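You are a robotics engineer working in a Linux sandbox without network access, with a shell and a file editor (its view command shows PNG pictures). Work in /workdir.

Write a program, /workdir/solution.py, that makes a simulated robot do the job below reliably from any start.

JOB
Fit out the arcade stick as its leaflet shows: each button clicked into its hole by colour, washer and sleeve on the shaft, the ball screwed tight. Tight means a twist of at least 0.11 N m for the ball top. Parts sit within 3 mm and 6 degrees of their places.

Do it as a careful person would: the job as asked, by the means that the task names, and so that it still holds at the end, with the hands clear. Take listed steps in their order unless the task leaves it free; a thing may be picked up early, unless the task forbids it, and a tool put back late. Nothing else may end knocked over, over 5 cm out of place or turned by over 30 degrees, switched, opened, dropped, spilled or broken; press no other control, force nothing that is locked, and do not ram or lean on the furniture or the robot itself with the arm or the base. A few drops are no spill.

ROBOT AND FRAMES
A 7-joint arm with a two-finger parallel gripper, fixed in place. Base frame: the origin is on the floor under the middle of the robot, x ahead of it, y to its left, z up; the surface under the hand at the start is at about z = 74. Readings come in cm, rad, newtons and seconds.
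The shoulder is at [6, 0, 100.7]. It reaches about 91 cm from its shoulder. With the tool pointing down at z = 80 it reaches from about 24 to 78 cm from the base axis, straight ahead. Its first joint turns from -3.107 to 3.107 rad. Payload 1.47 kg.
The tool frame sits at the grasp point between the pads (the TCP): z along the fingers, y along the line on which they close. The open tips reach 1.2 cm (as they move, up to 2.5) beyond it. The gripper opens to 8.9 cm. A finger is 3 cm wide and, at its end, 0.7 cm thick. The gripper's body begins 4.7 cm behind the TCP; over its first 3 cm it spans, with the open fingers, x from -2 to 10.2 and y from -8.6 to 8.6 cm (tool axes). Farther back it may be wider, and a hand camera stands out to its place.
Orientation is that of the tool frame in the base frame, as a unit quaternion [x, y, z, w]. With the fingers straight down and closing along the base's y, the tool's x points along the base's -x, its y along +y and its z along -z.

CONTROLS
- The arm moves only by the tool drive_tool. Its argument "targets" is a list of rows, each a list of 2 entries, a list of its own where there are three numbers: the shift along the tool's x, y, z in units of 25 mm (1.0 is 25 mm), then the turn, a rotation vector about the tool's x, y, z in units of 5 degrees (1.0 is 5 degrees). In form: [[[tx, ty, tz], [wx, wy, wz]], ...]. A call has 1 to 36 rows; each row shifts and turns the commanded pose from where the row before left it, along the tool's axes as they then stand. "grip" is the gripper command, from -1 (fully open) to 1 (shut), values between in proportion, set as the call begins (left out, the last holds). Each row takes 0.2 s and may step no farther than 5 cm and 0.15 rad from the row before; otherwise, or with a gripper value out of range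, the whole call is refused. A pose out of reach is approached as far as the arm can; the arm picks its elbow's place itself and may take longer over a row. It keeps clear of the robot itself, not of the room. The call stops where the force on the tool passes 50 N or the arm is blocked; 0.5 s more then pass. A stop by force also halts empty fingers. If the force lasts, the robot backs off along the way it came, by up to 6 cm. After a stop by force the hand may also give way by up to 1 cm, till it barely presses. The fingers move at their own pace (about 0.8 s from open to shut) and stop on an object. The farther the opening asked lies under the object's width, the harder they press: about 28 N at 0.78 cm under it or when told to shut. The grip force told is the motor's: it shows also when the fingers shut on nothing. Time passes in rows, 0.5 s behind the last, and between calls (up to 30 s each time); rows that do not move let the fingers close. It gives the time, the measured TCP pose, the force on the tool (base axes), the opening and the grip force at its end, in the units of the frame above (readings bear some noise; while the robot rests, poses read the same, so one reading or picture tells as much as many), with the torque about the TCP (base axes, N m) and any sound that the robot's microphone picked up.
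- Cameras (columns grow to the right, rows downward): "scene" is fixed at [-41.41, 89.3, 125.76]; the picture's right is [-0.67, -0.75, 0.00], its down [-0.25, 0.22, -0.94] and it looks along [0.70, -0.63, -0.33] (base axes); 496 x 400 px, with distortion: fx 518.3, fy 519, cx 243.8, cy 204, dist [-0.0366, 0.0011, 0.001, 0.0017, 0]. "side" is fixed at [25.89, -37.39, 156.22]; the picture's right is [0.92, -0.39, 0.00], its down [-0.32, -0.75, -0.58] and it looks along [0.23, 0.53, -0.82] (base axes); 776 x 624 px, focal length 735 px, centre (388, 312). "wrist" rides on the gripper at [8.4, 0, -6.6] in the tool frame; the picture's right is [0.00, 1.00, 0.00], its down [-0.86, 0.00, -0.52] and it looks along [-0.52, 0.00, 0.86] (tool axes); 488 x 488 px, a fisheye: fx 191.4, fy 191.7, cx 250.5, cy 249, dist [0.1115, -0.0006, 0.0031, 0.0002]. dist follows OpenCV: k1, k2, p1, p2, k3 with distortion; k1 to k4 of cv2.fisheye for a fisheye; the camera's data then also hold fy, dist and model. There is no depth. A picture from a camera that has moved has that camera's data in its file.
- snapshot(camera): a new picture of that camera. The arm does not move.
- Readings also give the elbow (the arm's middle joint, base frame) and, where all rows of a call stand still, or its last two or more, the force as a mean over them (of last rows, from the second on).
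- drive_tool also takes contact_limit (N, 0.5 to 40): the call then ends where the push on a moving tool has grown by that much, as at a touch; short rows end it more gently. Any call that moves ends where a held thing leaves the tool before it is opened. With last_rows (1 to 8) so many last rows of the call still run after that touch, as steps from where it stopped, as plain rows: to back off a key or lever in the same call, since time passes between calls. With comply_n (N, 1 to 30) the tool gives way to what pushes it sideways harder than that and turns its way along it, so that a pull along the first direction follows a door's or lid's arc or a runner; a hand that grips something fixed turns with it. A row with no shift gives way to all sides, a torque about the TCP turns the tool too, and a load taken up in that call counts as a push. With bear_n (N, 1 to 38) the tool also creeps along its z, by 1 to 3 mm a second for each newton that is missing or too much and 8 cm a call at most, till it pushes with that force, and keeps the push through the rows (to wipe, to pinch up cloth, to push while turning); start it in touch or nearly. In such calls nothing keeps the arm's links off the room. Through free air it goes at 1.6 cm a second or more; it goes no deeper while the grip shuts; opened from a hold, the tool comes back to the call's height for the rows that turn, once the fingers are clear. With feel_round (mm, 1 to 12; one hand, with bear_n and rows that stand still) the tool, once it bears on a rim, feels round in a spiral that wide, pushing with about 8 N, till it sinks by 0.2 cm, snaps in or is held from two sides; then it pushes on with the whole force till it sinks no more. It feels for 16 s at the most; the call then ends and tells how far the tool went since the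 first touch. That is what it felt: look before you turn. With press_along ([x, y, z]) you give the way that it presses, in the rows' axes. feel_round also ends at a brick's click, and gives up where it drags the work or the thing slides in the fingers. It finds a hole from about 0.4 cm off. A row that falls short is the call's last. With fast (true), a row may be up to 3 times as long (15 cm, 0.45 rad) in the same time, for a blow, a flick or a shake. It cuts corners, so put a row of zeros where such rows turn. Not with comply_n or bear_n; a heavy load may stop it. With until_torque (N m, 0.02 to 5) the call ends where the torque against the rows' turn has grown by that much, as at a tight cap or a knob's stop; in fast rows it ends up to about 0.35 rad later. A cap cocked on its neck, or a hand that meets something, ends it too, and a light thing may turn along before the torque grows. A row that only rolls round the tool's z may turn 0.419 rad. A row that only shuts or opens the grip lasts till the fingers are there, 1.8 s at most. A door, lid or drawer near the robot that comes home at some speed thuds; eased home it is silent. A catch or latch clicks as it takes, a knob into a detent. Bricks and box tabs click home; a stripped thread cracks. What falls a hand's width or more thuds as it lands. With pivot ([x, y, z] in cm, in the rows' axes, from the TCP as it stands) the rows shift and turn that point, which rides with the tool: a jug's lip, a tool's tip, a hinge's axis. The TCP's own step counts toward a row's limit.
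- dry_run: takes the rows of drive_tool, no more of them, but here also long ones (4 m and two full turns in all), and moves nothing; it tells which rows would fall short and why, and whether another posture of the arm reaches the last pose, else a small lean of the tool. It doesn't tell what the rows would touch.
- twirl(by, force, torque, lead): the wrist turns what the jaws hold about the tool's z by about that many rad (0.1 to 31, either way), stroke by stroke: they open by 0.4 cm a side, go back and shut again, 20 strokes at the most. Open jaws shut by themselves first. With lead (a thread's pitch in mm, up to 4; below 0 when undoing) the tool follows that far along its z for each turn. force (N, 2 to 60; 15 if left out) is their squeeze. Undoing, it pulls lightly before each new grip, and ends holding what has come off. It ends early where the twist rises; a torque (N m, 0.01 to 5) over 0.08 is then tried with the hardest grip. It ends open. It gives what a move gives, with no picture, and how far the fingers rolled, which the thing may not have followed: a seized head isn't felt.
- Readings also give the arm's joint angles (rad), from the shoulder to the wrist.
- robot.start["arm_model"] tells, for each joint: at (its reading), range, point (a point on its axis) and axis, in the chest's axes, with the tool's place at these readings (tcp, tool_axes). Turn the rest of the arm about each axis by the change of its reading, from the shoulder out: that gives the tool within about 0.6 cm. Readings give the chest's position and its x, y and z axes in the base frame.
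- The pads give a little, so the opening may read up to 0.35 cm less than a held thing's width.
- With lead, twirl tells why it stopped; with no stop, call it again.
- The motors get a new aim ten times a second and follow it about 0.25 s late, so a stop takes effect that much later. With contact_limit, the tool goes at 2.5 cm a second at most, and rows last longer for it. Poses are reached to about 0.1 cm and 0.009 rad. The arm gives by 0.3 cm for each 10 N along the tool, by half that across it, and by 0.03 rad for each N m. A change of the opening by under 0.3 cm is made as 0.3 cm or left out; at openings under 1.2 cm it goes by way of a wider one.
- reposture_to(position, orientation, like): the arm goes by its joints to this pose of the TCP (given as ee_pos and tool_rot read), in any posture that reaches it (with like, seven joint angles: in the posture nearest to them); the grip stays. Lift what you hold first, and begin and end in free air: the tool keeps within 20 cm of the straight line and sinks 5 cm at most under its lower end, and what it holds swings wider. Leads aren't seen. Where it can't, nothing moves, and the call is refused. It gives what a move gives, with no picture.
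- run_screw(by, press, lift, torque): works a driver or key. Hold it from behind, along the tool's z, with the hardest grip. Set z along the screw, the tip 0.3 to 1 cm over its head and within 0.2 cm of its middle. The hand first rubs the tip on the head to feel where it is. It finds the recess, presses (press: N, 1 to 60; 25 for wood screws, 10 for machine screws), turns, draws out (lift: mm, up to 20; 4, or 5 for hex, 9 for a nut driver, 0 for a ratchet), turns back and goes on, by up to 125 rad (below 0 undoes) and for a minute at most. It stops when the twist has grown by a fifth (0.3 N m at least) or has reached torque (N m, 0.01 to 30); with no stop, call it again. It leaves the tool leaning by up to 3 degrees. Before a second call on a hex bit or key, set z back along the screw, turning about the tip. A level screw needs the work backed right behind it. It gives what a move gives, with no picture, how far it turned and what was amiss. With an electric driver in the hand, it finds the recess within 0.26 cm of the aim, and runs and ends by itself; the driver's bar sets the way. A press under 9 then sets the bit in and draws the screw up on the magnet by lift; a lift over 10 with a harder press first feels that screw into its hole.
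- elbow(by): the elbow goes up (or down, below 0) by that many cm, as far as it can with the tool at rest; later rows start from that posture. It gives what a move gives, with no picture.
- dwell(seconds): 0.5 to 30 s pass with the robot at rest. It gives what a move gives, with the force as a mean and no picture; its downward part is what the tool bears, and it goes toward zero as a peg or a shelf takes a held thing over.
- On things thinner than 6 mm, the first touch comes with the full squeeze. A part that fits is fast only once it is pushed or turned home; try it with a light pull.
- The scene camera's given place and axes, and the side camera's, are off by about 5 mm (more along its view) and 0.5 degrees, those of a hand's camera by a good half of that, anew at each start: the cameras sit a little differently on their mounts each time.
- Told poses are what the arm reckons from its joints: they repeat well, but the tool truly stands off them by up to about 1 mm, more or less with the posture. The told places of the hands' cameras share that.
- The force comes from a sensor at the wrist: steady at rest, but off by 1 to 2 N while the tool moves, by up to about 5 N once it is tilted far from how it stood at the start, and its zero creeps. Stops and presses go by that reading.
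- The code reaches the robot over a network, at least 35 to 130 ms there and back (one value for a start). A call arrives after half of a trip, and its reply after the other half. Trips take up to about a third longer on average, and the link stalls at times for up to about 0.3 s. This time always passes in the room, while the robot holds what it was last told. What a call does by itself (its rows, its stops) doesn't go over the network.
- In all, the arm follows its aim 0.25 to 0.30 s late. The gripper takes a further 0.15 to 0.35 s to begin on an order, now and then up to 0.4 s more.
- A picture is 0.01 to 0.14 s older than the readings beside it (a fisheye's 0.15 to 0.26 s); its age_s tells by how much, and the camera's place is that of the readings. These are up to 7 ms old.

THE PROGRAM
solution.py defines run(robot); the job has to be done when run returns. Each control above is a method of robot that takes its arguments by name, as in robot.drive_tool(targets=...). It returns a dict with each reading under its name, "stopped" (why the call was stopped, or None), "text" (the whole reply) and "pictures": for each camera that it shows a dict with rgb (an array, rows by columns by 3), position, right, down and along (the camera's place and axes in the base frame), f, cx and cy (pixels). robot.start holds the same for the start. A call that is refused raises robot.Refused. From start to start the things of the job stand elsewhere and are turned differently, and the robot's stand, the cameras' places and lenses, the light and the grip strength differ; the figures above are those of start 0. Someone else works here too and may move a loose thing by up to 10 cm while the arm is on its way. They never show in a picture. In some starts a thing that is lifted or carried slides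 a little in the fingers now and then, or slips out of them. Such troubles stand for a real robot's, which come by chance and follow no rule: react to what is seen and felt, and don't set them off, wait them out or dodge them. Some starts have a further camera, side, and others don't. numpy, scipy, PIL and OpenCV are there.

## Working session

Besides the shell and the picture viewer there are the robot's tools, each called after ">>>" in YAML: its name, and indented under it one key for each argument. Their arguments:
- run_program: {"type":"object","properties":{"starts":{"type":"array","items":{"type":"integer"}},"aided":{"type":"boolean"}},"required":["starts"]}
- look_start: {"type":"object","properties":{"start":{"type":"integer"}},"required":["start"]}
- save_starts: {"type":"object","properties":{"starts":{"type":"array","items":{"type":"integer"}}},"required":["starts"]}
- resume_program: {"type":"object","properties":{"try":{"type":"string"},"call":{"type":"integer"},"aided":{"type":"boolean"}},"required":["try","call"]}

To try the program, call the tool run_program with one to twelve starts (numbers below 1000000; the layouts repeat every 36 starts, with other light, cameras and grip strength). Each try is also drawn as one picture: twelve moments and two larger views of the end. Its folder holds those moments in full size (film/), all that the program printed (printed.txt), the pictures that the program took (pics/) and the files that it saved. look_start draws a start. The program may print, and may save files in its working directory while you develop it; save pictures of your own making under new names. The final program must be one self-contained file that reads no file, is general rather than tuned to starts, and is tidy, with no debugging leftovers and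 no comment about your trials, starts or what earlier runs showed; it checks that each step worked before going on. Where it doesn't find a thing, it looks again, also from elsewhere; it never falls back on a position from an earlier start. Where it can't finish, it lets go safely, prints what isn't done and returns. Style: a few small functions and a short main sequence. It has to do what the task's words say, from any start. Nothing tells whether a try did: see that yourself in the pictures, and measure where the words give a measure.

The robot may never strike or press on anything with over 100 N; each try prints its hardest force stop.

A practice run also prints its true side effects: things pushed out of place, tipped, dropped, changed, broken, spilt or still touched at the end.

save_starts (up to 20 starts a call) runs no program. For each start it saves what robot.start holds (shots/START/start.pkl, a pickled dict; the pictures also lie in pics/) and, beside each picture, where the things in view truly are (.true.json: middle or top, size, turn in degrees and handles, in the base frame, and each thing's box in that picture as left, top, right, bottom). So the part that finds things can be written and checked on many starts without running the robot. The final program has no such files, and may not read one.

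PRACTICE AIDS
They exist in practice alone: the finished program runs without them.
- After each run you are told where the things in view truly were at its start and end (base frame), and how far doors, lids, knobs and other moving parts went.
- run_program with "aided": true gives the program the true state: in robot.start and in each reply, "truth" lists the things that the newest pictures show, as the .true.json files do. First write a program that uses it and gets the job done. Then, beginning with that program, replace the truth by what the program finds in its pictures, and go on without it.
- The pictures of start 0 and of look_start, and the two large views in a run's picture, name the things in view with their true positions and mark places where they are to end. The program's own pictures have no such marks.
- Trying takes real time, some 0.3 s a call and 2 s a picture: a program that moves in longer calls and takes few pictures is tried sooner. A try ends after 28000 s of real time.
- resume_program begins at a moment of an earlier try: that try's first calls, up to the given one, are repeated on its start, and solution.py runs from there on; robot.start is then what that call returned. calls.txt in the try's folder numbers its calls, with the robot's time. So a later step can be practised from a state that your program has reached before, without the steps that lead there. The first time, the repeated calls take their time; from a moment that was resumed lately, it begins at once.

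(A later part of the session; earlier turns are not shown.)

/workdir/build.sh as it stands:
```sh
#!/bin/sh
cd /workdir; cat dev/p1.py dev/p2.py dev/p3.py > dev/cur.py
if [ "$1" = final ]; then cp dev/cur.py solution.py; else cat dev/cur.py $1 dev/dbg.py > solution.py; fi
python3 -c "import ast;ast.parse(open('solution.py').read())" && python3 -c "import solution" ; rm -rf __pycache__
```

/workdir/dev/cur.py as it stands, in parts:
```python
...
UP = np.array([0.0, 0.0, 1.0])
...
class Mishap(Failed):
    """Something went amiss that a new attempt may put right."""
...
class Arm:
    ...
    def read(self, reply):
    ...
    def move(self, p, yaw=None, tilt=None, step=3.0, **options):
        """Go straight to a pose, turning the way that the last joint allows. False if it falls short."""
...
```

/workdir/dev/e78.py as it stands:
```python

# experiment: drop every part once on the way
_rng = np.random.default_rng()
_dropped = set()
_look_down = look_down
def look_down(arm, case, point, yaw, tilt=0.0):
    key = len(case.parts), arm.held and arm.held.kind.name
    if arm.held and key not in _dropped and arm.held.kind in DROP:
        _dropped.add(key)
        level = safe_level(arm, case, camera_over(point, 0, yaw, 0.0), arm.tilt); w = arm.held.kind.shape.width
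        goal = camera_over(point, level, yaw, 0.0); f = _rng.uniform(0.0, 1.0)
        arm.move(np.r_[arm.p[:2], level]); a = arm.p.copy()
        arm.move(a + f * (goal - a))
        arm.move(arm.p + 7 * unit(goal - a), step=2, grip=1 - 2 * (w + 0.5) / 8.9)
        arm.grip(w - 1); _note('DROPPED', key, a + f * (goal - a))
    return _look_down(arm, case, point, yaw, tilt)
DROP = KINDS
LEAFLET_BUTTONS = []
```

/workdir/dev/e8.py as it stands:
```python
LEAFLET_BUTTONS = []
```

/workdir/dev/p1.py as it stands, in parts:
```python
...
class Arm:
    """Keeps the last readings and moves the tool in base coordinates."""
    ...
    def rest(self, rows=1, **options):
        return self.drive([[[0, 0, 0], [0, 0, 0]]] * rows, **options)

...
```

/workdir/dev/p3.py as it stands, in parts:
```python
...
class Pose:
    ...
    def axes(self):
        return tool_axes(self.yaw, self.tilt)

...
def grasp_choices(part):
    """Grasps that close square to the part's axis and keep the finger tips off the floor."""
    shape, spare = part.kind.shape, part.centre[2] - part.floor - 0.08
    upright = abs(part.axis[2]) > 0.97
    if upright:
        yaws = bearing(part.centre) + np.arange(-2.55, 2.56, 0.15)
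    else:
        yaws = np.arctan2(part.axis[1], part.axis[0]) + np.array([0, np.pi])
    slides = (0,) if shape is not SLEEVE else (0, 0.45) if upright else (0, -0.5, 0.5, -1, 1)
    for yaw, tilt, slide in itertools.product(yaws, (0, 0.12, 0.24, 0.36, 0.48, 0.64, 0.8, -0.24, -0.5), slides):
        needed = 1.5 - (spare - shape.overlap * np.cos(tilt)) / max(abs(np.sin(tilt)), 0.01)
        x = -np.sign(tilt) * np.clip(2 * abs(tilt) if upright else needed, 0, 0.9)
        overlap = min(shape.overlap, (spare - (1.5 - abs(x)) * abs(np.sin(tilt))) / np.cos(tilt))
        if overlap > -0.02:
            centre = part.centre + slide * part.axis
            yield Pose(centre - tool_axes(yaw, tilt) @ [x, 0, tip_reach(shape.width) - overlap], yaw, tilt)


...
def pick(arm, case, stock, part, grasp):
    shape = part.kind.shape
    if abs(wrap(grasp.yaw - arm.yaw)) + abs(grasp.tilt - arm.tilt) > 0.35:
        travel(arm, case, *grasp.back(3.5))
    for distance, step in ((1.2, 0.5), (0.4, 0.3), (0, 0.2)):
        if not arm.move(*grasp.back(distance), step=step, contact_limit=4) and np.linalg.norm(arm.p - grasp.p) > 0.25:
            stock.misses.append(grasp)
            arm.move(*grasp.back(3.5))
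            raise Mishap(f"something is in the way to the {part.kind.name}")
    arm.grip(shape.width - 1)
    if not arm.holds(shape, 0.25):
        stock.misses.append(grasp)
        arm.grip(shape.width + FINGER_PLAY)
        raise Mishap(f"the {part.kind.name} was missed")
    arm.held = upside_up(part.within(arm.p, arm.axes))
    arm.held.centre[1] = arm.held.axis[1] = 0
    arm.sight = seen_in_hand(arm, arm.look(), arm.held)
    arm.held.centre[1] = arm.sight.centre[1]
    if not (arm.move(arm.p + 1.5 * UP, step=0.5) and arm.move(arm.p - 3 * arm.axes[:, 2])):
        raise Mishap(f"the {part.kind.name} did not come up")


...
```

```bash
cd /workdir && for s in 8 9; do sed -n '/DROPPED/,$p' runs/022_start$s/notes.txt | grep -v "case v" | cut -c1-200 | head -34; echo; done; sed -n '/DROPPED/,$p' runs/022_start21/notes.txt | grep -v "case v" | cut -c1-200 | head -12
```

```text
   88.0 #62 DROPPED (0, 'dust washer') [50.63, 30.55, 87.02]
   89.8 #65 insert RAISED the dust washer was lost open 2.76 [53.6, 23.01, 84.32]
  108.3 #85 survey v21  706
  131.4 #93 settled v23 dust washer[51.83, 26.52, 79.81][0.0, 0.0, 1.0]s0.93
  131.4 #93 settled v23 dust washer[51.84, 26.52, 79.88][0.01, 0.0, 1.0]s0.75
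  131.4 #93 settled v23 shaft sleeve[53.0, 26.75, 80.43][-0.52, 0.85, 0.0]s0.48
  131.4 #93 inspect v23 dust washer[51.83, 26.52, 79.81][0.0, 0.0, 1.0]s0.93 grasp rel1.05 t0
  138.3 #98 pick RAISED the dust washer was missed open 4.71 [51.76, 26.48, 82.28]
  138.3 #98 fetch RAISED the dust washer was missed open 4.71 [51.76, 26.48, 82.28]
  155.8 #118 survey v29  386
  177.0 #126 settled v31 dust washer[52.88, 26.68, 79.81][-0.0, -0.0, 1.0]s0.89
  177.0 #126 settled v31 dust washer[52.87, 26.68, 79.89][-0.01, -0.02, 1.0]s0.73
  177.0 #126 settled v31 shaft sleeve[53.34, 26.86, 80.43][0.85, 0.53, -0.0]s0.43
  177.0 #126 settled v31 shaft sleeve[52.3, 26.55, 80.43][-0.97, 0.24, 0.0]s0.40
  177.0 #126 inspect v31 dust washer[52.88, 26.68, 79.81][-0.0, -0.0, 1.0]s0.89 grasp rel-1.80 t0
  183.8 #131 pick RAISED the dust washer was missed open 4.71 [52.88, 26.7, 82.34]
  183.8 #131 fetch RAISED the dust washer was missed open 4.71 [52.88, 26.7, 82.34]
  204.1 #151 survey v37  589
  230.8 #159 settled v39 dust washer[52.75, 26.65, 79.81][-0.0, -0.0, 1.0]s0.91
  230.8 #159 settled v39 dust washer[52.74, 26.65, 79.94][-0.0, 0.05, 1.0]s0.62
  230.8 #159 settled v39 shaft sleeve[53.08, 27.12, 80.43][0.86, 0.52, 0.0]s0.48
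  230.8 #159 inspect v39 dust washer[52.75, 26.65, 79.81][-0.0, -0.0, 1.0]s0.91 grasp rel1.35 t0
  237.9 #164 pick RAISED the dust washer was missed open 4.68 [52.85, 26.72, 82.44]
  237.9 #164 fetch RAISED the dust washer was missed open 4.68 [52.85, 26.72, 82.44]
  257.7 #184 survey v45  677
  281.5 #192 settled v47 white button[53.91, 28.12, 81.08][0.85, 0.51, 0.16]s0.40
  281.5 #192 settled v47 dust washer[52.86, 26.74, 79.81][-0.0, -0.0, 1.0]s0.90
  281.5 #192 settled v47 dust washer[52.85, 26.7, 79.96][-0.03, -0.15, 0.99]s0.60
  281.5 #192 inspect v47 dust washer[52.86, 26.74, 79.81][-0.0, -0.0, 1.0]s0.90 grasp rel-2.25 t0
  293.1 #197 pick RAISED the dust washer was missed open 4.65 [52.8, 26.83, 82.44]
  293.1 #197 fetch RAISED the dust washer was missed open 4.65 [52.8, 26.83, 82.44]
  313.5 #217 survey v53  352
  342.8 #225 settled v55 white button[52.09, 26.58, 81.08][-0.54, -0.84, 0.07]s0.42
  342.8 #225 settled v55 dust washer[52.82, 26.71, 79.81][0.0, -0.0, 1.0]s0.90

   88.9 #62 DROPPED (0, 'dust washer') [43.01, 34.53, 86.97]
   91.7 #65 insert RAISED the dust washer was lost open 2.81 [35.24, 16.11, 87.14]
  109.1 #84 survey v21  612
  132.2 #92 settled v23 white button[44.0, 4.23, 81.05][0.97, 0.03, 0.22]s0.29
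  132.2 #92 settled v23 dust washer[42.49, 3.58, 79.78][-0.0, -0.0, 1.0]s0.29
  132.2 #92 settled v23 dust washer[43.03, 3.57, 80.58][-0.0, 0.0, 1.0]s0.26
  132.2 #92 settled v23 shaft sleeve[43.05, 4.03, 80.4][0.4, 0.92, 0.0]s0.39
  132.2 #92 inspect RAISED the dust washer is not there at a closer look open 4.75 [42.39, 3.56, 85.73]
  132.2 #92 fetch RAISED the dust washer is not there at a closer look open 4.75 [42.39, 3.56, 85.73]
  151.2 #112 survey v29  482
  174.3 #120 settled v31 dust washer[42.07, 29.19, 73.98][0.0, 0.0, 1.0]s0.76
  174.3 #120 settled v31 dust washer[42.06, 29.14, 73.83][-0.02, -0.28, 0.96]s0.38
  174.3 #120 inspect v31 dust washer[42.07, 29.19, 73.98][0.0, 0.0, 1.0]s0.76 grasp rel0.90 t0
  181.3 #125 pick RAISED the dust washer was missed open 4.72 [42.08, 29.18, 76.42]
  181.3 #125 fetch RAISED the dust washer was missed open 4.72 [42.08, 29.18, 76.42]
  198.9 #145 survey v37  583
  221.2 #153 settled v39 white button[46.54, 6.77, 81.05][0.04, -0.96, 0.26]s0.28
  221.2 #153 settled v39 dust washer[45.91, 7.6, 80.81][0.23, -0.29, 0.93]s0.26
  221.2 #153 settled v39 shaft sleeve[46.3, 7.88, 80.4][0.04, 1.0, 0.0]s0.60
  221.2 #153 inspect RAISED the dust washer is not there at a closer look open 4.69 [45.9, 9.36, 85.96]
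  221.2 #153 fetch RAISED the dust washer is not there at a closer look open 4.69 [45.9, 9.36, 85.96]
  239.3 #173 survey v45  804
  257.9 #177 inspect RAISED the dust washer is not where it was open 4.69 [44.73, 12.26, 87.23]
  257.9 #177 fetch RAISED the dust washer is not where it was open 4.69 [44.73, 12.26, 87.23]
  277.9 #196 survey v52  460
  304.1 #204 settled v54 dust washer[43.19, 29.31, 73.98][0.0, 0.0, 1.0]s0.75
  304.1 #204 settled v54 dust washer[43.11, 29.32, 74.28][-0.27, 0.24, 0.93]s0.52
  304.1 #204 inspect v54 dust washer[43.19, 29.31, 73.98][0.0, 0.0, 1.0]s0.75 grasp rel0.90 t0
  310.9 #209 pick RAISED the dust washer was missed open 4.69 [43.14, 29.31, 76.44]
  310.9 #209 fetch RAISED the dust washer was missed open 4.69 [43.14, 29.31, 76.44]
  328.8 #229 survey v60  635
  358.6 #237 settled v62 dust washer[44.2, 29.37, 73.98][0.0, 0.0, 1.0]s0.68
  358.6 #237 settled v62 dust washer[44.19, 29.47, 74.78][0.0, 0.0, 1.0]s0.57
  358.6 #237 inspect v62 dust washer[44.2, 29.37, 73.98][0.0, 0.0, 1.0]s0.68 grasp rel0.90 t0

  100.6 #68 DROPPED (0, 'dust washer') [5.57, 70.05, 84.5]
  103.0 #71 insert RAISED the dust washer was lost open 2.75 [14.73, 56.75, 84.52]
  121.0 #91 survey v22  646
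  139.7 #95 inspect RAISED the dust washer is out of reach open 4.72 [-0.7, 66.69, 87.0]
  139.7 #95 fetch RAISED the dust washer is out of reach open 4.72 [-0.7, 66.69, 87.0]
  156.9 #114 survey v29  362
  170.0 #115 inspect RAISED the dust washer is out of reach open 4.72 [46.49, 34.44, 90.87]
  170.0 #115 fetch RAISED the dust washer is out of reach open 4.72 [46.49, 34.44, 90.87]
  185.2 #134 survey v35  528
  198.0 #135 inspect RAISED the dust washer is out of reach open 4.72 [2.13, 75.15, 90.86]
  198.0 #135 fetch RAISED the dust washer is out of reach open 4.72 [2.13, 75.15, 90.86]
  213.7 #154 survey v41  607
```

```bash
cd /workdir && python3 - <<'EOF'
p=open('dev/p3.py').read()
p=p.replace('''            raise Mishap(f"something is in the way to the {part.kind.name}")
''','''            raise Mishap(f"something is in the way to the {part.kind.name}")
    if part.centre[2] - part.floor < 0.2:  # a washer lying flat is only caught with the tips on the floor
        arm.move(arm.p - 0.5 * UP, step=0.1, contact_limit=2)
''')
p=p.replace("part.kind.shape, part.centre[2] - part.floor - 0.08","part.kind.shape, max(part.centre[2] - part.floor - 0.08, 0)")
open('dev/p3.py','w').write(p)
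EOF
./build.sh dev/e8.py
```

```text
(no output)
```

>>> resume_program:
  try: "022_start8"
  call: 65

```text
start 8: the program ran to its end; ended at 579 s after 322 calls; force stops 0; side effects: none; picture: runs/023_start8/film.png
truly, at the start (base frame, cm): arcade stick case middle [45.7, 21.9, 78.7], turned -89.0 degrees; dust washer middle [44.2, 47.0, 75.3], turned -90.0 degrees; shaft sleeve middle [51.0, 54.1, 75.2], turned -96.0 degrees; red arcade button middle [44.2, -9.2, 75.8], turned -90.0 degrees; yellow arcade button middle [31.4, -2.5, 75.8], turned -90.0 degrees; green arcade button middle [37.8, -9.3, 75.8], turned -90.0 degrees; blue arcade button middle [50.6, -2.4, 75.8], turned -90.0 degrees; blue arcade button middle [31.4, -9.3, 75.8], turned -90.0 degrees; green arcade button middle [44.2, -2.4, 75.8], turned -90.0 degrees; red arcade button middle [37.8, -2.5, 75.8], turned -90.0 degrees; yellow arcade button middle [50.6, -9.2, 75.8], turned -90.0 degrees; small white button middle [31.4, 47.0, 75.8], turned -90.0 degrees; ball top middle [37.6, 47.0, 76.0], turned -90.0 degrees; button tray middle [41.0, -5.9, 74.5], turned -90.0 degrees; battery cell middle [51.3, -24.4, 74.9], turned -90.0 degrees; battery cell middle [55.3, -24.4, 74.9], turned -90.0 degrees
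truly, at the end (base frame, cm): arcade stick case middle [45.7, 21.9, 78.7], turned -89.0 degrees; dust washer middle [53.0, 26.8, 79.9], turned -89.0 degrees; shaft sleeve middle [51.0, 54.1, 75.2], turned -96.0 degrees; red arcade button middle [44.2, -9.2, 75.8], turned -90.0 degrees; yellow arcade button middle [31.4, -2.5, 75.8], turned -90.0 degrees; green arcade button middle [37.8, -9.3, 75.8], turned -90.0 degrees; blue arcade button middle [50.6, -2.4, 75.8], turned -90.0 degrees; blue arcade button middle [31.4, -9.3, 75.8], turned -90.0 degrees; green arcade button middle [44.2, -2.4, 75.8], turned -90.0 degrees; red arcade button middle [37.8, -2.5, 75.8], turned -90.0 degrees; yellow arcade button middle [50.6, -9.2, 75.8], turned -90.0 degrees; small white button middle [31.4, 47.0, 75.8], turned -90.0 degrees; ball top middle [37.6, 47.0, 76.0], turned -90.0 degrees; leaflet middle [69.3, 9.8, 87.3], turned -90.0 degrees; lever tray middle [41.0, 47.0, 74.6], turned -90.0 degrees; duster middle [65.5, 50.8, 76.1], its own corners [[62.3, 47.1, 74.1], [69.0, 41.8, 74.1], [60.4, 45.6, 74.1], [72.3, 54.4, 74.1]], 18% lying open
Trying again: the dust washer was missed.
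Trying again: the dust washer was missed.
Trying again: the dust washer was missed.
Trying again: the dust washer was missed.
Trying again: the dust washer is not where it was.
Trying again: the dust washer is not there at a closer look.
Trying again: the dust washer is not there at a closer look.
Trying again: the dust washer is not there at a closer look.
Stopped: the dust washer is not there at a closer look. Not fitted: dust washer, shaft sleeve, ball top.
```

>>> resume_program:
  try: "022_start9"
  call: 65

```text
start 9: the program ran to its end; ended at 621 s after 332 calls; force stops 0; side effects: none; picture: runs/024_start9/film.png
truly, at the start (base frame, cm): arcade stick case middle [43.8, 10.9, 78.7], turned -86.0 degrees; dust washer middle [44.2, 37.0, 75.3], turned -90.0 degrees; shaft sleeve middle [52.5, 36.8, 75.6], turned -111.0 degrees; red arcade button middle [43.9, -18.6, 75.8], turned -86.0 degrees; yellow arcade button middle [30.6, -12.7, 75.8], turned -86.0 degrees; green arcade button middle [37.5, -19.0, 75.8], turned -86.0 degrees; blue arcade button middle [49.8, -11.4, 75.8], turned -86.0 degrees; blue arcade button middle [31.1, -19.5, 75.8], turned -86.0 degrees; green arcade button middle [43.4, -11.8, 75.8], turned -86.0 degrees; red arcade button middle [37.0, -12.2, 75.8], turned -86.0 degrees; yellow arcade button middle [50.3, -18.1, 75.8], turned -86.0 degrees; small white button middle [31.4, 37.0, 75.8], turned -90.0 degrees; ball top middle [37.6, 37.0, 76.0], turned -90.0 degrees; button tray middle [40.4, -15.4, 74.5], turned -86.0 degrees; leaflet middle [69.4, -3.5, 87.3], turned -91.0 degrees
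truly, at the end (base frame, cm): arcade stick case middle [43.8, 10.4, 78.7], turned -87.0 degrees; dust washer middle [46.4, 29.6, 74.1], turned -90.0 degrees; shaft sleeve middle [52.5, 36.9, 75.6], turned -111.0 degrees; red arcade button middle [43.9, -18.6, 75.8], turned -86.0 degrees; yellow arcade button middle [30.6, -12.7, 75.8], turned -86.0 degrees; green arcade button middle [37.5, -19.0, 75.8], turned -86.0 degrees; blue arcade button middle [49.8, -11.4, 75.8], turned -86.0 degrees; blue arcade button middle [31.1, -19.5, 75.8], turned -86.0 degrees; green arcade button middle [43.4, -11.8, 75.8], turned -86.0 degrees; red arcade button middle [37.0, -12.2, 75.8], turned -86.0 degrees; yellow arcade button middle [50.3, -18.1, 75.8], turned -86.0 degrees; small white button middle [31.4, 37.0, 75.8], turned -90.0 degrees; ball top middle [37.6, 37.0, 76.0], turned -90.0 degrees; lever tray middle [41.0, 37.1, 74.6], turned -90.0 degrees; duster middle [65.5, 40.8, 76.1], its own corners [[62.3, 37.1, 74.1], [69.0, 31.8, 74.1], [60.4, 35.6, 74.1], [72.3, 44.4, 74.1]], 18% lying open; leaflet middle [69.4, -3.5, 87.3], turned -91.0 degrees
Trying again: the dust washer was missed.
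Trying again: the dust washer was missed.
Trying again: the dust washer was missed.
Trying again: the dust washer was missed.
Trying again: the dust washer was missed.
Trying again: something is in the way to the dust washer.
Trying again: the dust washer was missed.
Trying again: the dust washer was missed.
Stopped: the dust washer was missed. Not fitted: dust washer, shaft sleeve, ball top.
```

```bash
cd /workdir && for r in 023_start8 024_start9; do grep -v "case v\|settled\|fetch RAI\|survey" runs/$r/notes.txt | cut -c1-170 | head -16; echo; done; ls runs/023_start8/pics | head -40 | tr '\n' ' '
```

```text
  117.9 #23     calibrate/touch_panel/move/drive [40.94, 26.09, 82.22] open 0.0 F [-0.1, 0.3, 0.4] None stopped in row 13: the force on the tool changed by as much as was
  118.9 #24 calibrate v5  [45.659 21.862 79.75  -1.559] [ 0.1866  0.0384  0.0799 -0.0007 -0.0069  0.0008]
  164.9 #51 inspect v13 dust washer[51.83, 26.51, 79.83][0.0, -0.0, 1.0]s0.92 grasp rel1.05 t0
  170.6 #55     fetch/pick/move/drive [51.88, 26.46, 82.07] open 4.68 F [-0.4, 0.0, 0.9] None stopped in row 6: the force on the tool changed by as much as was asked; the
  173.3 #57 pick RAISED the dust washer was missed open 4.68 [51.96, 26.54, 82.43]
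  212.2 #85 inspect v21 dust washer[52.49, 26.67, 79.83][0.0, -0.0, 1.0]s0.87 grasp rel-1.80 t0
  217.9 #89     fetch/pick/move/drive [52.46, 26.63, 82.1] open 4.68 F [0.1, 0.2, 0.4] None stopped in row 4: the force on the tool changed by as much as was asked; the c
  220.9 #91 pick RAISED the dust washer was missed open 4.68 [52.56, 26.7, 82.43]
  290.4 #138 inspect v35 dust washer[52.59, 26.68, 79.83][-0.0, -0.0, 1.0]s0.89 grasp rel-2.25 t0
  300.0 #145     fetch/pick/move/drive [52.58, 26.6, 82.07] open 4.77 F [0.2, 0.3, 0.9] None stopped in row 6: the force on the tool changed by as much as was asked; the 
  303.1 #147 pick RAISED the dust washer was missed open 4.65 [52.69, 26.65, 82.45]
  347.4 #175 inspect v43 dust washer[52.7, 26.69, 79.83][-0.0, -0.0, 1.0]s0.86 grasp rel1.50 t0
  356.9 #182     fetch/pick/move/drive [52.76, 26.7, 82.1] open 4.71 F [0.2, 0.2, 0.8] None stopped in row 5: the force on the tool changed by as much as was asked; the c
  359.9 #184 pick RAISED the dust washer was missed open 4.71 [52.82, 26.77, 82.43]
  396.6 #208 inspect RAISED the dust washer is not where it was open 4.68 [40.37, 25.83, 87.19]
  439.6 #235 inspect RAISED the dust washer is not there at a closer look open 4.68 [53.0, 26.85, 85.75]

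  123.2 #22     calibrate/touch_panel/move/drive [38.44, 15.22, 82.16] open 0.0 F [-0.7, 0.2, 0.2] None stopped in row 13: the force on the tool changed by as much as was
  124.2 #23 calibrate v5  [43.75  10.855 79.69  -1.507] [-1.248e-01  1.034e-01  3.317e-01  2.000e-04 -2.100e-03 -4.000e-04]
  167.6 #50 inspect v13 dust washer[42.04, 29.2, 73.97][0.0, 0.0, 1.0]s0.79 grasp rel0.90 t0
  173.1 #54     fetch/pick/move/drive [42.09, 29.23, 76.26] open 4.72 F [-0.9, 0.2, -0.6] None stopped in row 5: the force on the tool changed by as much as was asked; th
  175.9 #56 pick RAISED the dust washer was missed open 4.72 [42.23, 29.3, 76.59]
  219.2 #84 inspect v21 dust washer[42.7, 29.25, 73.97][0.0, 0.0, 1.0]s0.78 grasp rel0.90 t0
  224.6 #88     fetch/pick/move/drive [42.67, 29.24, 76.24] open 4.72 F [-0.6, 0.2, -0.3] None stopped in row 4: the force on the tool changed by as much as was asked; th
  228.2 #90 pick RAISED the dust washer was missed open 4.72 [42.76, 29.3, 76.6]
  270.6 #118 inspect v29 dust washer[43.23, 29.31, 73.97][0.0, 0.0, 1.0]s0.66 grasp rel0.90 t0
  276.2 #122     fetch/pick/move/drive [43.3, 29.3, 76.26] open 4.72 F [-0.3, -0.1, -0.2] None stopped in row 6: the force on the tool changed by as much as was asked; th
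  279.1 #124 pick RAISED the dust washer was missed open 4.72 [43.42, 29.38, 76.6]
  325.3 #152 inspect v37 dust washer[43.8, 29.41, 73.97][0.0, 0.0, 1.0]s0.68 grasp rel0.90 t0
  330.9 #156     fetch/pick/move/drive [43.81, 29.37, 76.24] open 4.72 F [-0.4, -0.4, -0.4] None stopped in row 5: the force on the tool changed by as much as was asked; 
  333.9 #158 pick RAISED the dust washer was missed open 4.72 [43.92, 29.46, 76.6]
  379.5 #186 inspect v45 dust washer[44.33, 29.53, 73.97][-0.0, 0.0, 1.0]s0.64 grasp rel0.90 t0
  384.9 #190     fetch/pick/move/drive [44.38, 29.53, 76.36] open 4.69 F [-0.4, 0.5, 0.1] None stopped in row 3: the force on the tool changed by as much as was asked; th

079_wrist.json 079_wrist.png 082_wrist.json 082_wrist.png 087_wrist.json 087_wrist.png 091_wrist.json 091_wrist.png 094_wrist.json 094_wrist.png 098_wrist.json 098_wrist.png 101_wrist.json 101_wrist.png 113_wrist.json 113_wrist.png 116_wrist.json 116_wrist.png 119_wrist.json 119_wrist.png 123_wrist.json 123_wrist.png 126_wrist.json 126_wrist.png 129_wrist.json 129_wrist.png 134_wrist.json 134_wrist.png 139_wrist.json 139_wrist.png 151_wrist.json 151_wrist.png 154_wrist.json 154_wrist.png 158_wrist.json 158_wrist.png 161_wrist.json 161_wrist.png 164_wrist.json 164_wrist.png 
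```

```bash
cd /workdir && sed -n 115,123p runs/023_start8/calls.txt; cat > dev/e10.py <<'EOF'

def run(robot):
    arm = Arm(robot)
    def show(tag): print(tag, arm.p, round(arm.tilt,3), arm.axes[2].round(3), arm.opening, arm.reply['wrist_force'], arm.reply['torque'], arm.stopped and arm.stopped[:80])
    show('start')
    arm.rest(5, bear_n=6); show('bear')
    arm.rest(6, bear_n=6, grip=1 - 2 * 2.8 / 8.9); show('grip')
    arm.move(arm.p + 3 * UP, step=0.5); show('up')
EOF
cat dev/p1.py dev/p2.py dev/p3.py dev/e10.py > solution.py
```

```text
115 164.9 s drive_tool
116 164.9 s snapshot
117 166.6 s drive_tool
118 167.8 s drive_tool
119 168.7 s drive_tool
120 170.6 s drive_tool
121 171.7 s drive_tool
122 173.3 s drive_tool
123 174.7 s drive_tool
```

>>> resume_program:
  try: "023_start8"
  call: 120

```text
start 8: the program ran to its end; ended at 176 s after 3 calls; force stops 0; side effects: none; picture: runs/025_start8/film.png
truly, at the start (base frame, cm): arcade stick case middle [45.7, 21.9, 78.7], turned -89.0 degrees; dust washer middle [44.2, 47.0, 75.3], turned -90.0 degrees; shaft sleeve middle [51.0, 54.1, 75.2], turned -96.0 degrees; red arcade button middle [44.2, -9.2, 75.8], turned -90.0 degrees; yellow arcade button middle [31.4, -2.5, 75.8], turned -90.0 degrees; green arcade button middle [37.8, -9.3, 75.8], turned -90.0 degrees; blue arcade button middle [50.6, -2.4, 75.8], turned -90.0 degrees; blue arcade button middle [31.4, -9.3, 75.8], turned -90.0 degrees; green arcade button middle [44.2, -2.4, 75.8], turned -90.0 degrees; red arcade button middle [37.8, -2.5, 75.8], turned -90.0 degrees; yellow arcade button middle [50.6, -9.2, 75.8], turned -90.0 degrees; small white button middle [31.4, 47.0, 75.8], turned -90.0 degrees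; ball top middle [37.6, 47.0, 76.0], turned -90.0 degrees; button tray middle [41.0, -5.9, 74.5], turned -90.0 degrees; battery cell middle [51.3, -24.4, 74.9], turned -90.0 degrees; battery cell middle [55.3, -24.4, 74.9], turned -90.0 degrees
truly, at the end (base frame, cm): arcade stick case middle [45.7, 21.9, 78.7], turned -89.0 degrees; dust washer middle [52.6, 26.7, 79.9], turned -91.0 degrees; shaft sleeve middle [51.0, 54.1, 75.2], turned -96.0 degrees; red arcade button middle [44.2, -9.2, 75.8], turned -90.0 degrees; yellow arcade button middle [31.4, -2.5, 75.8], turned -90.0 degrees; green arcade button middle [37.8, -9.3, 75.8], turned -90.0 degrees; blue arcade button middle [50.6, -2.4, 75.8], turned -90.0 degrees; blue arcade button middle [31.4, -9.3, 75.8], turned -90.0 degrees; green arcade button middle [44.2, -2.4, 75.8], turned -90.0 degrees; red arcade button middle [37.8, -2.5, 75.8], turned -90.0 degrees; yellow arcade button middle [50.6, -9.2, 75.8], turned -90.0 degrees; small white button middle [31.4, 47.0, 75.8], turned -90.0 degrees; ball top middle [37.6, 47.0, 76.0], turned -90.0 degrees; leaflet middle [69.3, 9.8, 87.3], turned -90.0 degrees; lever tray middle [41.0, 47.0, 74.6], turned -90.0 degrees; duster middle [65.5, 50.8, 76.1], its own corners [[62.3, 47.1, 74.1], [69.0, 41.8, 74.1], [60.4, 45.6, 74.1], [72.3, 54.4, 74.1]], 18% lying open
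start [51.9  26.47 82.08] -0.003 [-0.003 -0.    -1.   ] 4.68 [-0.4, 0.0, 0.9] [0.0, -0.03, 0.0] stopped in row 6: the force on the tool changed by as much as was asked; the com
bear [51.93 26.47 82.07] -0.003 [-0.003 -0.    -1.   ] 4.77 [-2.4, -1.3, 6.2] [-0.02, 0.1, 0.02] None
grip [51.92 26.63 82.42] 0.001 [ 0.001  0.01  -1.   ] 2.76 [-0.2, 0.2, 0.5] [-0.03, -0.03, -0.01] stopped in row 2: the held thing left the tool; the commanded pose is now the me
up [51.96 26.63 85.51] -0.0 [-0.     0.003 -1.   ] 2.76 [0.2, 0.3, -0.1] [-0.03, 0.02, 0.0] None
```

```bash
cd /workdir && cat > dev/e10.py <<'EOF'

def run(robot):
    arm = Arm(robot)
    def show(tag): print(tag, arm.p, round(arm.tilt,3), arm.axes[2].round(3), arm.opening, arm.reply['grip_force'], arm.reply['wrist_force'], arm.reply['torque'], arm.stopped and arm.stopped[:80])
    arm.rest(5, bear_n=18); show('bear')
    for w in (4.3, 3.95, 3.6):
        arm.rest(5, bear_n=18, grip=1 - 2 * w / 8.9); show('grip')
    arm.move(arm.p + 3 * UP, step=0.3); show('up')
EOF
cat dev/p1.py dev/p2.py dev/p3.py dev/e10.py > solution.py
```

```text
(no output)
```

>>> resume_program:
  try: "023_start8"
  call: 120

```text
start 8: the program ran to its end; ended at 182 s after 5 calls; force stops 0; side effects: none; picture: runs/026_start8/film.png
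truly, at the start (base frame, cm): arcade stick case middle [45.7, 21.9, 78.7], turned -89.0 degrees; dust washer middle [44.2, 47.0, 75.3], turned -90.0 degrees; shaft sleeve middle [51.0, 54.1, 75.2], turned -96.0 degrees; red arcade button middle [44.2, -9.2, 75.8], turned -90.0 degrees; yellow arcade button middle [31.4, -2.5, 75.8], turned -90.0 degrees; green arcade button middle [37.8, -9.3, 75.8], turned -90.0 degrees; blue arcade button middle [50.6, -2.4, 75.8], turned -90.0 degrees; blue arcade button middle [31.4, -9.3, 75.8], turned -90.0 degrees; green arcade button middle [44.2, -2.4, 75.8], turned -90.0 degrees; red arcade button middle [37.8, -2.5, 75.8], turned -90.0 degrees; yellow arcade button middle [50.6, -9.2, 75.8], turned -90.0 degrees; small white button middle [31.4, 47.0, 75.8], turned -90.0 degrees; ball top middle [37.6, 47.0, 76.0], turned -90.0 degrees; button tray middle [41.0, -5.9, 74.5], turned -90.0 degrees; battery cell middle [51.3, -24.4, 74.9], turned -90.0 degrees; battery cell middle [55.3, -24.4, 74.9], turned -90.0 degrees
truly, at the end (base frame, cm): arcade stick case middle [45.7, 21.9, 78.7], turned -89.0 degrees; dust washer middle [52.5, 26.7, 79.9], turned -89.0 degrees; shaft sleeve middle [51.0, 54.1, 75.2], turned -96.0 degrees; red arcade button middle [44.2, -9.2, 75.8], turned -90.0 degrees; yellow arcade button middle [31.4, -2.5, 75.8], turned -90.0 degrees; green arcade button middle [37.8, -9.3, 75.8], turned -90.0 degrees; blue arcade button middle [50.6, -2.4, 75.8], turned -90.0 degrees; blue arcade button middle [31.4, -9.3, 75.8], turned -90.0 degrees; green arcade button middle [44.2, -2.4, 75.8], turned -90.0 degrees; red arcade button middle [37.8, -2.5, 75.8], turned -90.0 degrees; yellow arcade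 button middle [50.6, -9.2, 75.8], turned -90.0 degrees; small white button middle [31.4, 47.0, 75.8], turned -90.0 degrees; ball top middle [37.6, 47.0, 76.0], turned -90.0 degrees; leaflet middle [69.3, 9.8, 87.3], turned -90.0 degrees; lever tray middle [41.0, 47.0, 74.6], turned -90.0 degrees; duster middle [65.5, 50.8, 76.1], its own corners [[62.3, 47.1, 74.1], [69.0, 41.8, 74.1], [60.4, 45.6, 74.1], [72.3, 54.4, 74.1]], 18% lying open
bear [52.07 26.52 82.04] -0.0 [-0.     0.003 -1.   ] 4.8 4.0 [-3.5, -2.9, 18.0] [-0.16, 0.32, 0.03] None
grip [52.02 26.52 82.18] -0.0 [-0.     0.003 -1.   ] 3.88 0.0 [1.4, 0.2, 2.1] [-0.11, 0.05, 0.02] stopped in row 5: the held thing left the tool; the commanded pose is now the me
grip [52.27 26.67 82.21] -0.0 [-0.     0.008 -1.   ] 3.75 3.3 [-1.6, -2.1, 16.6] [-0.11, 0.14, 0.01] None
grip [52.29 26.76 82.43] -0.0 [-0.     0.006 -1.   ] 3.16 1.7 [-2.6, -0.5, 5.2] [-0.07, -0.06, -0.03] stopped in row 5: the held thing left the tool; the commanded pose is now the me
up [52.36 26.73 85.15] -0.003 [-0.003 -0.    -1.   ] 3.56 0.1 [-0.1, 0.0, 0.4] [0.01, -0.02, 0.0] None
```

```bash
cd /workdir && python3 - <<'EOF'
p=open('dev/p3.py').read()
p=p.replace('''    if part.centre[2] - part.floor < 0.2:  # a washer lying flat is only caught with the tips on the floor
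        arm.move(arm.p - 0.5 * UP, step=0.1, contact_limit=2)
''','')
p=p.replace("part.kind.shape, max(part.centre[2] - part.floor - 0.08, 0)","part.kind.shape, part.centre[2] - part.floor - 0.08")
open('dev/p3.py','w').write(p)
EOF
sed -i 's/^DROP = KINDS/DROP = [SHAFT_SLEEVE, BALL_TOP]/' dev/e78.py; ./build.sh dev/e78.py
```

```text
(no output)
```

>>> run_program:
  starts: [3,8,9,12,18,21]
  aided: true

```text
start 3: the program ran to its end; ended at 1423 s after 727 calls; force stops 0; side effects: none; picture: runs/027_start3/film.png
truly, at the start (base frame, cm): arcade stick case middle [46.4, 23.7, 78.7], turned -91.0 degrees; dust washer middle [44.2, 47.0, 75.3], turned -90.0 degrees; shaft sleeve middle [50.2, 47.0, 75.6], turned -90.0 degrees; red arcade button middle [44.1, -8.1, 75.8], turned -93.0 degrees; yellow arcade button middle [31.7, -0.7, 75.8], turned -93.0 degrees; green arcade button middle [37.7, -7.8, 75.8], turned -93.0 degrees; blue arcade button middle [50.8, -1.6, 75.8], turned -93.0 degrees; blue arcade button middle [31.3, -7.5, 75.8], turned -93.0 degrees; green arcade button middle [44.4, -1.3, 75.8], turned -93.0 degrees; red arcade button middle [38.1, -1.0, 75.8], turned -93.0 degrees; yellow arcade button middle [50.5, -8.4, 75.8], turned -93.0 degrees; small white button middle [31.4, 47.0, 75.8], turned -90.0 degrees; ball top middle [37.6, 47.0, 76.0], turned -90.0 degrees; lever tray middle [41.0, 47.0, 74.6], turned -90.0 degrees
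truly, at the end (base frame, cm): arcade stick case middle [46.4, 23.7, 78.7], turned -91.0 degrees; dust washer middle [46.2, 32.8, 79.9], turned -103.0 degrees; shaft sleeve middle [46.2, 32.9, 81.2], turned -84.0 degrees; red arcade button middle [44.1, -8.1, 75.8], turned -93.0 degrees; yellow arcade button middle [31.7, -0.7, 75.8], turned -93.0 degrees; green arcade button middle [37.7, -7.8, 75.8], turned -93.0 degrees; blue arcade button middle [50.8, -1.6, 75.8], turned -93.0 degrees; blue arcade button middle [31.3, -7.5, 75.8], turned -93.0 degrees; green arcade button middle [44.4, -1.3, 75.8], turned -93.0 degrees; red arcade button middle [38.1, -1.0, 75.8], turned -93.0 degrees; yellow arcade button middle [50.5, -8.4, 75.8], turned -93.0 degrees; small white button middle [31.4, 47.0, 75.8], turned -90.0 degrees; ball top middle [39.8, 32.7, 81.5], turned -9.0 degrees; lever tray middle [41.0, 47.0, 74.6], turned -90.0 degrees; duster middle [65.5, 50.8, 76.1], its own corners [[62.3, 47.1, 74.1], [69.0, 41.8, 74.1], [60.4, 45.6, 74.1], [72.3, 54.4, 74.1]], 18% lying open; leaflet middle [73.7, 12.6, 87.3], turned -79.0 degrees
Trying again: the shaft sleeve was lost.
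Trying again: the shaft sleeve is not there at a closer look.
Trying again: the ball top was lost.
Trying again: the ball top would not go in.
Trying again: the ball top would not go in.
Trying again: the ball top is not there at a closer look.
Trying again: the ball top would not go in.
Trying again: the ball top would not go in.
Trying again: the ball top is not there at a closer look.
Trying again: the ball top would not go in.
Stopped: the ball top would not go in. Not fitted: ball top.

start 8: the program ran to its end; ended at 1286 s after 664 calls; force stops 0; side effects: none; picture: runs/027_start8/film.png
truly, at the start (base frame, cm): arcade stick case middle [45.7, 21.9, 78.7], turned -89.0 degrees; dust washer middle [44.2, 47.0, 75.3], turned -90.0 degrees; shaft sleeve middle [51.0, 54.1, 75.2], turned -96.0 degrees; red arcade button middle [44.2, -9.2, 75.8], turned -90.0 degrees; yellow arcade button middle [31.4, -2.5, 75.8], turned -90.0 degrees; green arcade button middle [37.8, -9.3, 75.8], turned -90.0 degrees; blue arcade button middle [50.6, -2.4, 75.8], turned -90.0 degrees; blue arcade button middle [31.4, -9.3, 75.8], turned -90.0 degrees; green arcade button middle [44.2, -2.4, 75.8], turned -90.0 degrees; red arcade button middle [37.8, -2.5, 75.8], turned -90.0 degrees; yellow arcade button middle [50.6, -9.2, 75.8], turned -90.0 degrees; small white button middle [31.4, 47.0, 75.8], turned -90.0 degrees; ball top middle [37.6, 47.0, 76.0], turned -90.0 degrees; button tray middle [41.0, -5.9, 74.5], turned -90.0 degrees; battery cell middle [51.3, -24.4, 74.9], turned -90.0 degrees; battery cell middle [55.3, -24.4, 74.9], turned -90.0 degrees
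truly, at the end (base frame, cm): arcade stick case middle [45.7, 21.9, 78.7], turned -89.0 degrees; dust washer middle [45.2, 31.0, 79.9], turned -104.0 degrees; shaft sleeve middle [45.1, 31.1, 81.2], turned 68.0 degrees; red arcade button middle [44.2, -9.2, 75.8], turned -90.0 degrees; yellow arcade button middle [31.4, -2.5, 75.8], turned -90.0 degrees; green arcade button middle [37.8, -9.3, 75.8], turned -90.0 degrees; blue arcade button middle [50.6, -2.4, 75.8], turned -90.0 degrees; blue arcade button middle [31.4, -9.3, 75.8], turned -90.0 degrees; green arcade button middle [44.2, -2.4, 75.8], turned -90.0 degrees; red arcade button middle [37.8, -2.5, 75.8], turned -90.0 degrees; yellow arcade button middle [50.6, -9.2, 75.8], turned -90.0 degrees; small white button middle [31.4, 47.0, 75.8], turned -90.0 degrees; ball top middle [38.7, 30.8, 81.4], turned 0.0 degrees; lever tray middle [41.0, 47.0, 74.6], turned -90.0 degrees; duster middle [65.5, 50.8, 76.1], its own corners [[62.3, 47.1, 74.1], [69.0, 41.8, 74.1], [60.4, 45.6, 74.1], [72.3, 54.4, 74.1]], 18% lying open; leaflet middle [69.3, 9.8, 87.3], turned -90.0 degrees
Trying again: the shaft sleeve was lost.
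Trying again: the ball top was lost.
Trying again: the ball top would not go in.
Trying again: the ball top would not go in.
Trying again: the ball top is not there at a closer look.
Trying again: the ball top would not go in.
Trying again: the ball top would not go in.
Trying again: the ball top is not there at a closer look.
Trying again: the ball top is not there at a closer look.
Stopped: the ball top would not go in. Not fitted: ball top.

start 9: the program ran to its end; ended at 1119 s after 592 calls; force stops 0; side effects: none; picture: runs/027_start9/film.png
truly, at the start (base frame, cm): arcade stick case middle [43.8, 10.9, 78.7], turned -86.0 degrees; dust washer middle [44.2, 37.0, 75.3], turned -90.0 degrees; shaft sleeve middle [52.5, 36.8, 75.6], turned -111.0 degrees; red arcade button middle [43.9, -18.6, 75.8], turned -86.0 degrees; yellow arcade button middle [30.6, -12.7, 75.8], turned -86.0 degrees; green arcade button middle [37.5, -19.0, 75.8], turned -86.0 degrees; blue arcade button middle [49.8, -11.4, 75.8], turned -86.0 degrees; blue arcade button middle [31.1, -19.5, 75.8], turned -86.0 degrees; green arcade button middle [43.4, -11.8, 75.8], turned -86.0 degrees; red arcade button middle [37.0, -12.2, 75.8], turned -86.0 degrees; yellow arcade button middle [50.3, -18.1, 75.8], turned -86.0 degrees; small white button middle [31.4, 37.0, 75.8], turned -90.0 degrees; ball top middle [37.6, 37.0, 76.0], turned -90.0 degrees; button tray middle [40.4, -15.4, 74.5], turned -86.0 degrees; leaflet middle [69.4, -3.5, 87.3], turned -91.0 degrees
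truly, at the end (base frame, cm): arcade stick case middle [43.8, 10.9, 78.7], turned -86.0 degrees; dust washer middle [42.8, 20.0, 79.9], turned -120.0 degrees; shaft sleeve middle [42.9, 20.0, 81.2], turned -151.0 degrees; red arcade button middle [43.9, -18.6, 75.8], turned -86.0 degrees; yellow arcade button middle [30.6, -12.7, 75.8], turned -86.0 degrees; green arcade button middle [37.5, -19.0, 75.8], turned -86.0 degrees; blue arcade button middle [49.8, -11.4, 75.8], turned -86.0 degrees; blue arcade button middle [31.1, -19.5, 75.8], turned -86.0 degrees; green arcade button middle [43.4, -11.8, 75.8], turned -86.0 degrees; red arcade button middle [37.0, -12.2, 75.8], turned -86.0 degrees; yellow arcade button middle [50.3, -18.1, 75.8], turned -86.0 degrees; small white button middle [31.4, 37.0, 75.8], turned -90.0 degrees; ball top middle [37.1, 7.2, 81.5], turned 96.0 degrees; button tray middle [40.4, -15.4, 74.5], turned -86.0 degrees; lever tray middle [41.0, 37.0, 74.6], turned -90.0 degrees; leaflet middle [69.4, -3.5, 87.3], turned -91.0 degrees
Trying again: the shaft sleeve was lost.
Trying again: the ball top is not there at a closer look.
Trying again: the ball top is not there at a closer look.
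Trying again: the ball top was lost.
Trying again: the ball top is not there at a closer look.
Trying again: the ball top is not there at a closer look.
Trying again: the ball top would not go in.
Trying again: the ball top would not go in.
Trying again: the ball top would not go in.
Stopped: the ball top would not go in. Not fitted: ball top.

start 12: the program ran to its end; ended at 487 s after 218 calls; force stops 0; side effects: none; picture: runs/027_start12/film.png
truly, at the start (base frame, cm): arcade stick case middle [24.9, 51.1, 78.7], turned -43.0 degrees; dust washer middle [8.6, 68.0, 75.3], turned -45.0 degrees; shaft sleeve middle [11.0, 72.0, 75.6], turned -134.0 degrees; red arcade button middle [48.7, 30.6, 75.8], turned -44.0 degrees; yellow arcade button middle [34.9, 26.1, 75.8], turned -44.0 degrees; green arcade button middle [44.3, 26.0, 75.8], turned -44.0 degrees; blue arcade button middle [48.3, 39.9, 75.8], turned -44.0 degrees; blue arcade button middle [39.8, 21.4, 75.8], turned -44.0 degrees; green arcade button middle [43.8, 35.3, 75.8], turned -44.0 degrees; red arcade button middle [39.4, 30.7, 75.8], turned -44.0 degrees; yellow arcade button middle [53.2, 35.1, 75.8], turned -44.0 degrees; small white button middle [-0.4, 59.0, 75.8], turned -45.0 degrees; ball top middle [4.0, 63.4, 76.0], turned -45.0 degrees; lever tray middle [6.4, 65.8, 74.6], turned -45.0 degrees
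truly, at the end (base frame, cm): arcade stick case middle [24.9, 51.1, 78.7], turned -43.0 degrees; dust washer middle [17.8, 57.0, 79.9], turned -54.0 degrees; shaft sleeve middle [17.9, 57.0, 81.2], turned -152.0 degrees; red arcade button middle [48.7, 30.6, 75.8], turned -44.0 degrees; yellow arcade button middle [34.9, 26.1, 75.8], turned -44.0 degrees; green arcade button middle [44.3, 26.0, 75.8], turned -44.0 degrees; blue arcade button middle [48.3, 39.9, 75.8], turned -44.0 degrees; blue arcade button middle [39.8, 21.4, 75.8], turned -44.0 degrees; green arcade button middle [43.8, 35.3, 75.8], turned -44.0 degrees; red arcade button middle [39.4, 30.7, 75.8], turned -44.0 degrees; yellow arcade button middle [53.2, 35.1, 75.8], turned -44.0 degrees; small white button middle [-0.4, 59.0, 75.8], turned -45.0 degrees; ball top middle [17.8, 57.0, 84.1], turned -146.0 degrees; lever tray middle [6.4, 65.8, 74.6], turned -45.0 degrees; duster middle [21.1, 85.7, 76.1], its own corners [[21.4, 80.9, 74.1], [29.8, 81.9, 74.1], [21.1, 78.5, 74.1], [23.3, 93.1, 74.1]], 18% lying open; leaflet middle [52.8, 68.6, 87.3], turned -66.0 degrees
Trying again: the shaft sleeve was lost.
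Trying again: the ball top was lost.
The arcade stick is fitted out.

start 18: the program ran to its end; ended at 382 s after 239 calls; force stops 0; side effects: none; picture: runs/027_start18/film.png
truly, at the start (base frame, cm): arcade stick case middle [33.9, 58.5, 78.7], turned -50.0 degrees; dust washer middle [15.7, 75.1, 75.3], turned -45.0 degrees; shaft sleeve middle [24.5, 78.3, 75.6], turned 59.0 degrees; red arcade button middle [56.0, 37.4, 75.8], turned -42.0 degrees; yellow arcade button middle [42.4, 32.5, 75.8], turned -42.0 degrees; green arcade button middle [51.7, 32.6, 75.8], turned -42.0 degrees; blue arcade button middle [55.3, 46.7, 75.8], turned -42.0 degrees; blue arcade button middle [47.4, 27.9, 75.8], turned -42.0 degrees; green arcade button middle [51.0, 42.0, 75.8], turned -42.0 degrees; red arcade button middle [46.7, 37.2, 75.8], turned -42.0 degrees; yellow arcade button middle [60.3, 42.1, 75.8], turned -42.0 degrees; small white button middle [6.6, 66.0, 75.8], turned -45.0 degrees; ball top middle [11.0, 70.4, 76.0], turned -45.0 degrees; lever tray middle [13.4, 72.8, 74.6], turned -45.0 degrees
truly, at the end (base frame, cm): arcade stick case middle [33.9, 58.5, 78.7], turned -50.0 degrees; dust washer middle [14.8, 75.7, 75.3], turned -51.0 degrees; shaft sleeve middle [24.5, 78.3, 75.6], turned 59.0 degrees; red arcade button middle [56.0, 37.4, 75.8], turned -42.0 degrees; yellow arcade button middle [42.4, 32.5, 75.8], turned -42.0 degrees; green arcade button middle [51.7, 32.6, 75.8], turned -42.0 degrees; blue arcade button middle [55.3, 46.7, 75.8], turned -42.0 degrees; blue arcade button middle [47.4, 27.9, 75.8], turned -42.0 degrees; green arcade button middle [51.0, 42.0, 75.8], turned -42.0 degrees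; red arcade button middle [46.7, 37.2, 75.8], turned -42.0 degrees; yellow arcade button middle [60.3, 42.1, 75.8], turned -42.0 degrees; small white button middle [6.7, 66.0, 75.8], turned -45.0 degrees; ball top middle [11.0, 70.4, 76.0], turned -45.0 degrees; button tray middle [51.4, 37.3, 74.5], turned -42.0 degrees; battery cell middle [71.2, 29.6, 74.9], turned -45.0 degrees; battery cell middle [74.0, 32.5, 74.9], turned -45.0 degrees
Trying again: the dust washer is out of reach.
Trying again: the dust washer was missed.
Trying again: the dust washer is out of reach.
Trying again: the dust washer is out of reach.
Trying again: the dust washer is out of reach.
Trying again: the dust washer is out of reach.
Trying again: the dust washer is not there at a closer look.
Trying again: the dust washer is not there at a closer look.
Stopped: the dust washer is out of reach. Not fitted: dust washer, shaft sleeve, ball top.

start 21: the program ran to its end; ended at 1399 s after 704 calls; force stops 0; side effects: none; picture: runs/027_start21/film.png
truly, at the start (base frame, cm): arcade stick case middle [23.7, 58.1, 78.7], turned -48.0 degrees; dust washer middle [5.1, 71.6, 75.3], turned -45.0 degrees; shaft sleeve middle [10.9, 71.8, 75.6], turned 77.0 degrees; red arcade button middle [45.7, 34.4, 75.8], turned -42.0 degrees; yellow arcade button middle [32.1, 29.5, 75.8], turned -42.0 degrees; green arcade button middle [41.5, 29.7, 75.8], turned -42.0 degrees; blue arcade button middle [45.0, 43.8, 75.8], turned -42.0 degrees; blue arcade button middle [37.2, 24.9, 75.8], turned -42.0 degrees; green arcade button middle [40.7, 39.0, 75.8], turned -42.0 degrees; red arcade button middle [36.4, 34.2, 75.8], turned -42.0 degrees; yellow arcade button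 middle [50.0, 39.2, 75.8], turned -42.0 degrees; small white button middle [-4.0, 62.5, 75.8], turned -45.0 degrees; ball top middle [0.4, 66.9, 76.0], turned -45.0 degrees; battery cell middle [60.6, 26.1, 74.9], turned -45.0 degrees; button tray middle [41.1, 34.3, 74.5], turned -42.0 degrees; battery cell middle [63.4, 28.9, 74.9], turned -45.0 degrees
truly, at the end (base frame, cm): arcade stick case middle [23.7, 58.1, 78.7], turned -48.0 degrees; dust washer middle [17.2, 64.7, 79.9], turned -55.0 degrees; shaft sleeve middle [17.3, 64.7, 81.2], turned 100.0 degrees; red arcade button middle [45.7, 34.4, 75.8], turned -42.0 degrees; yellow arcade button middle [32.1, 29.5, 75.8], turned -42.0 degrees; green arcade button middle [41.5, 29.7, 75.8], turned -42.0 degrees; blue arcade button middle [45.0, 43.8, 75.8], turned -42.0 degrees; blue arcade button middle [37.2, 24.9, 75.8], turned -42.0 degrees; green arcade button middle [40.7, 39.0, 75.8], turned -42.0 degrees; red arcade button middle [36.4, 34.2, 75.8], turned -42.0 degrees; yellow arcade button middle [50.0, 39.2, 75.8], turned -42.0 degrees; small white button middle [-4.0, 62.5, 75.8], turned -45.0 degrees; ball top middle [20.4, 51.3, 81.5], turned 150.0 degrees; lever tray middle [2.8, 69.3, 74.6], turned -45.0 degrees; button tray middle [41.1, 34.3, 74.5], turned -42.0 degrees; leaflet middle [48.1, 74.0, 87.3], turned -41.0 degrees
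Trying again: the shaft sleeve was lost.
Trying again: the ball top was lost.
Trying again: the ball top would not go in.
Trying again: the ball top would not go in.
Trying again: the ball top would not go in.
Trying again: the ball top is not there at a closer look.
Trying again: the ball top would not go in.
Trying again: the ball top would not go in.
Trying again: the ball top is not there at a closer look.
Stopped: the ball top would not go in. Not fitted: ball top.
```

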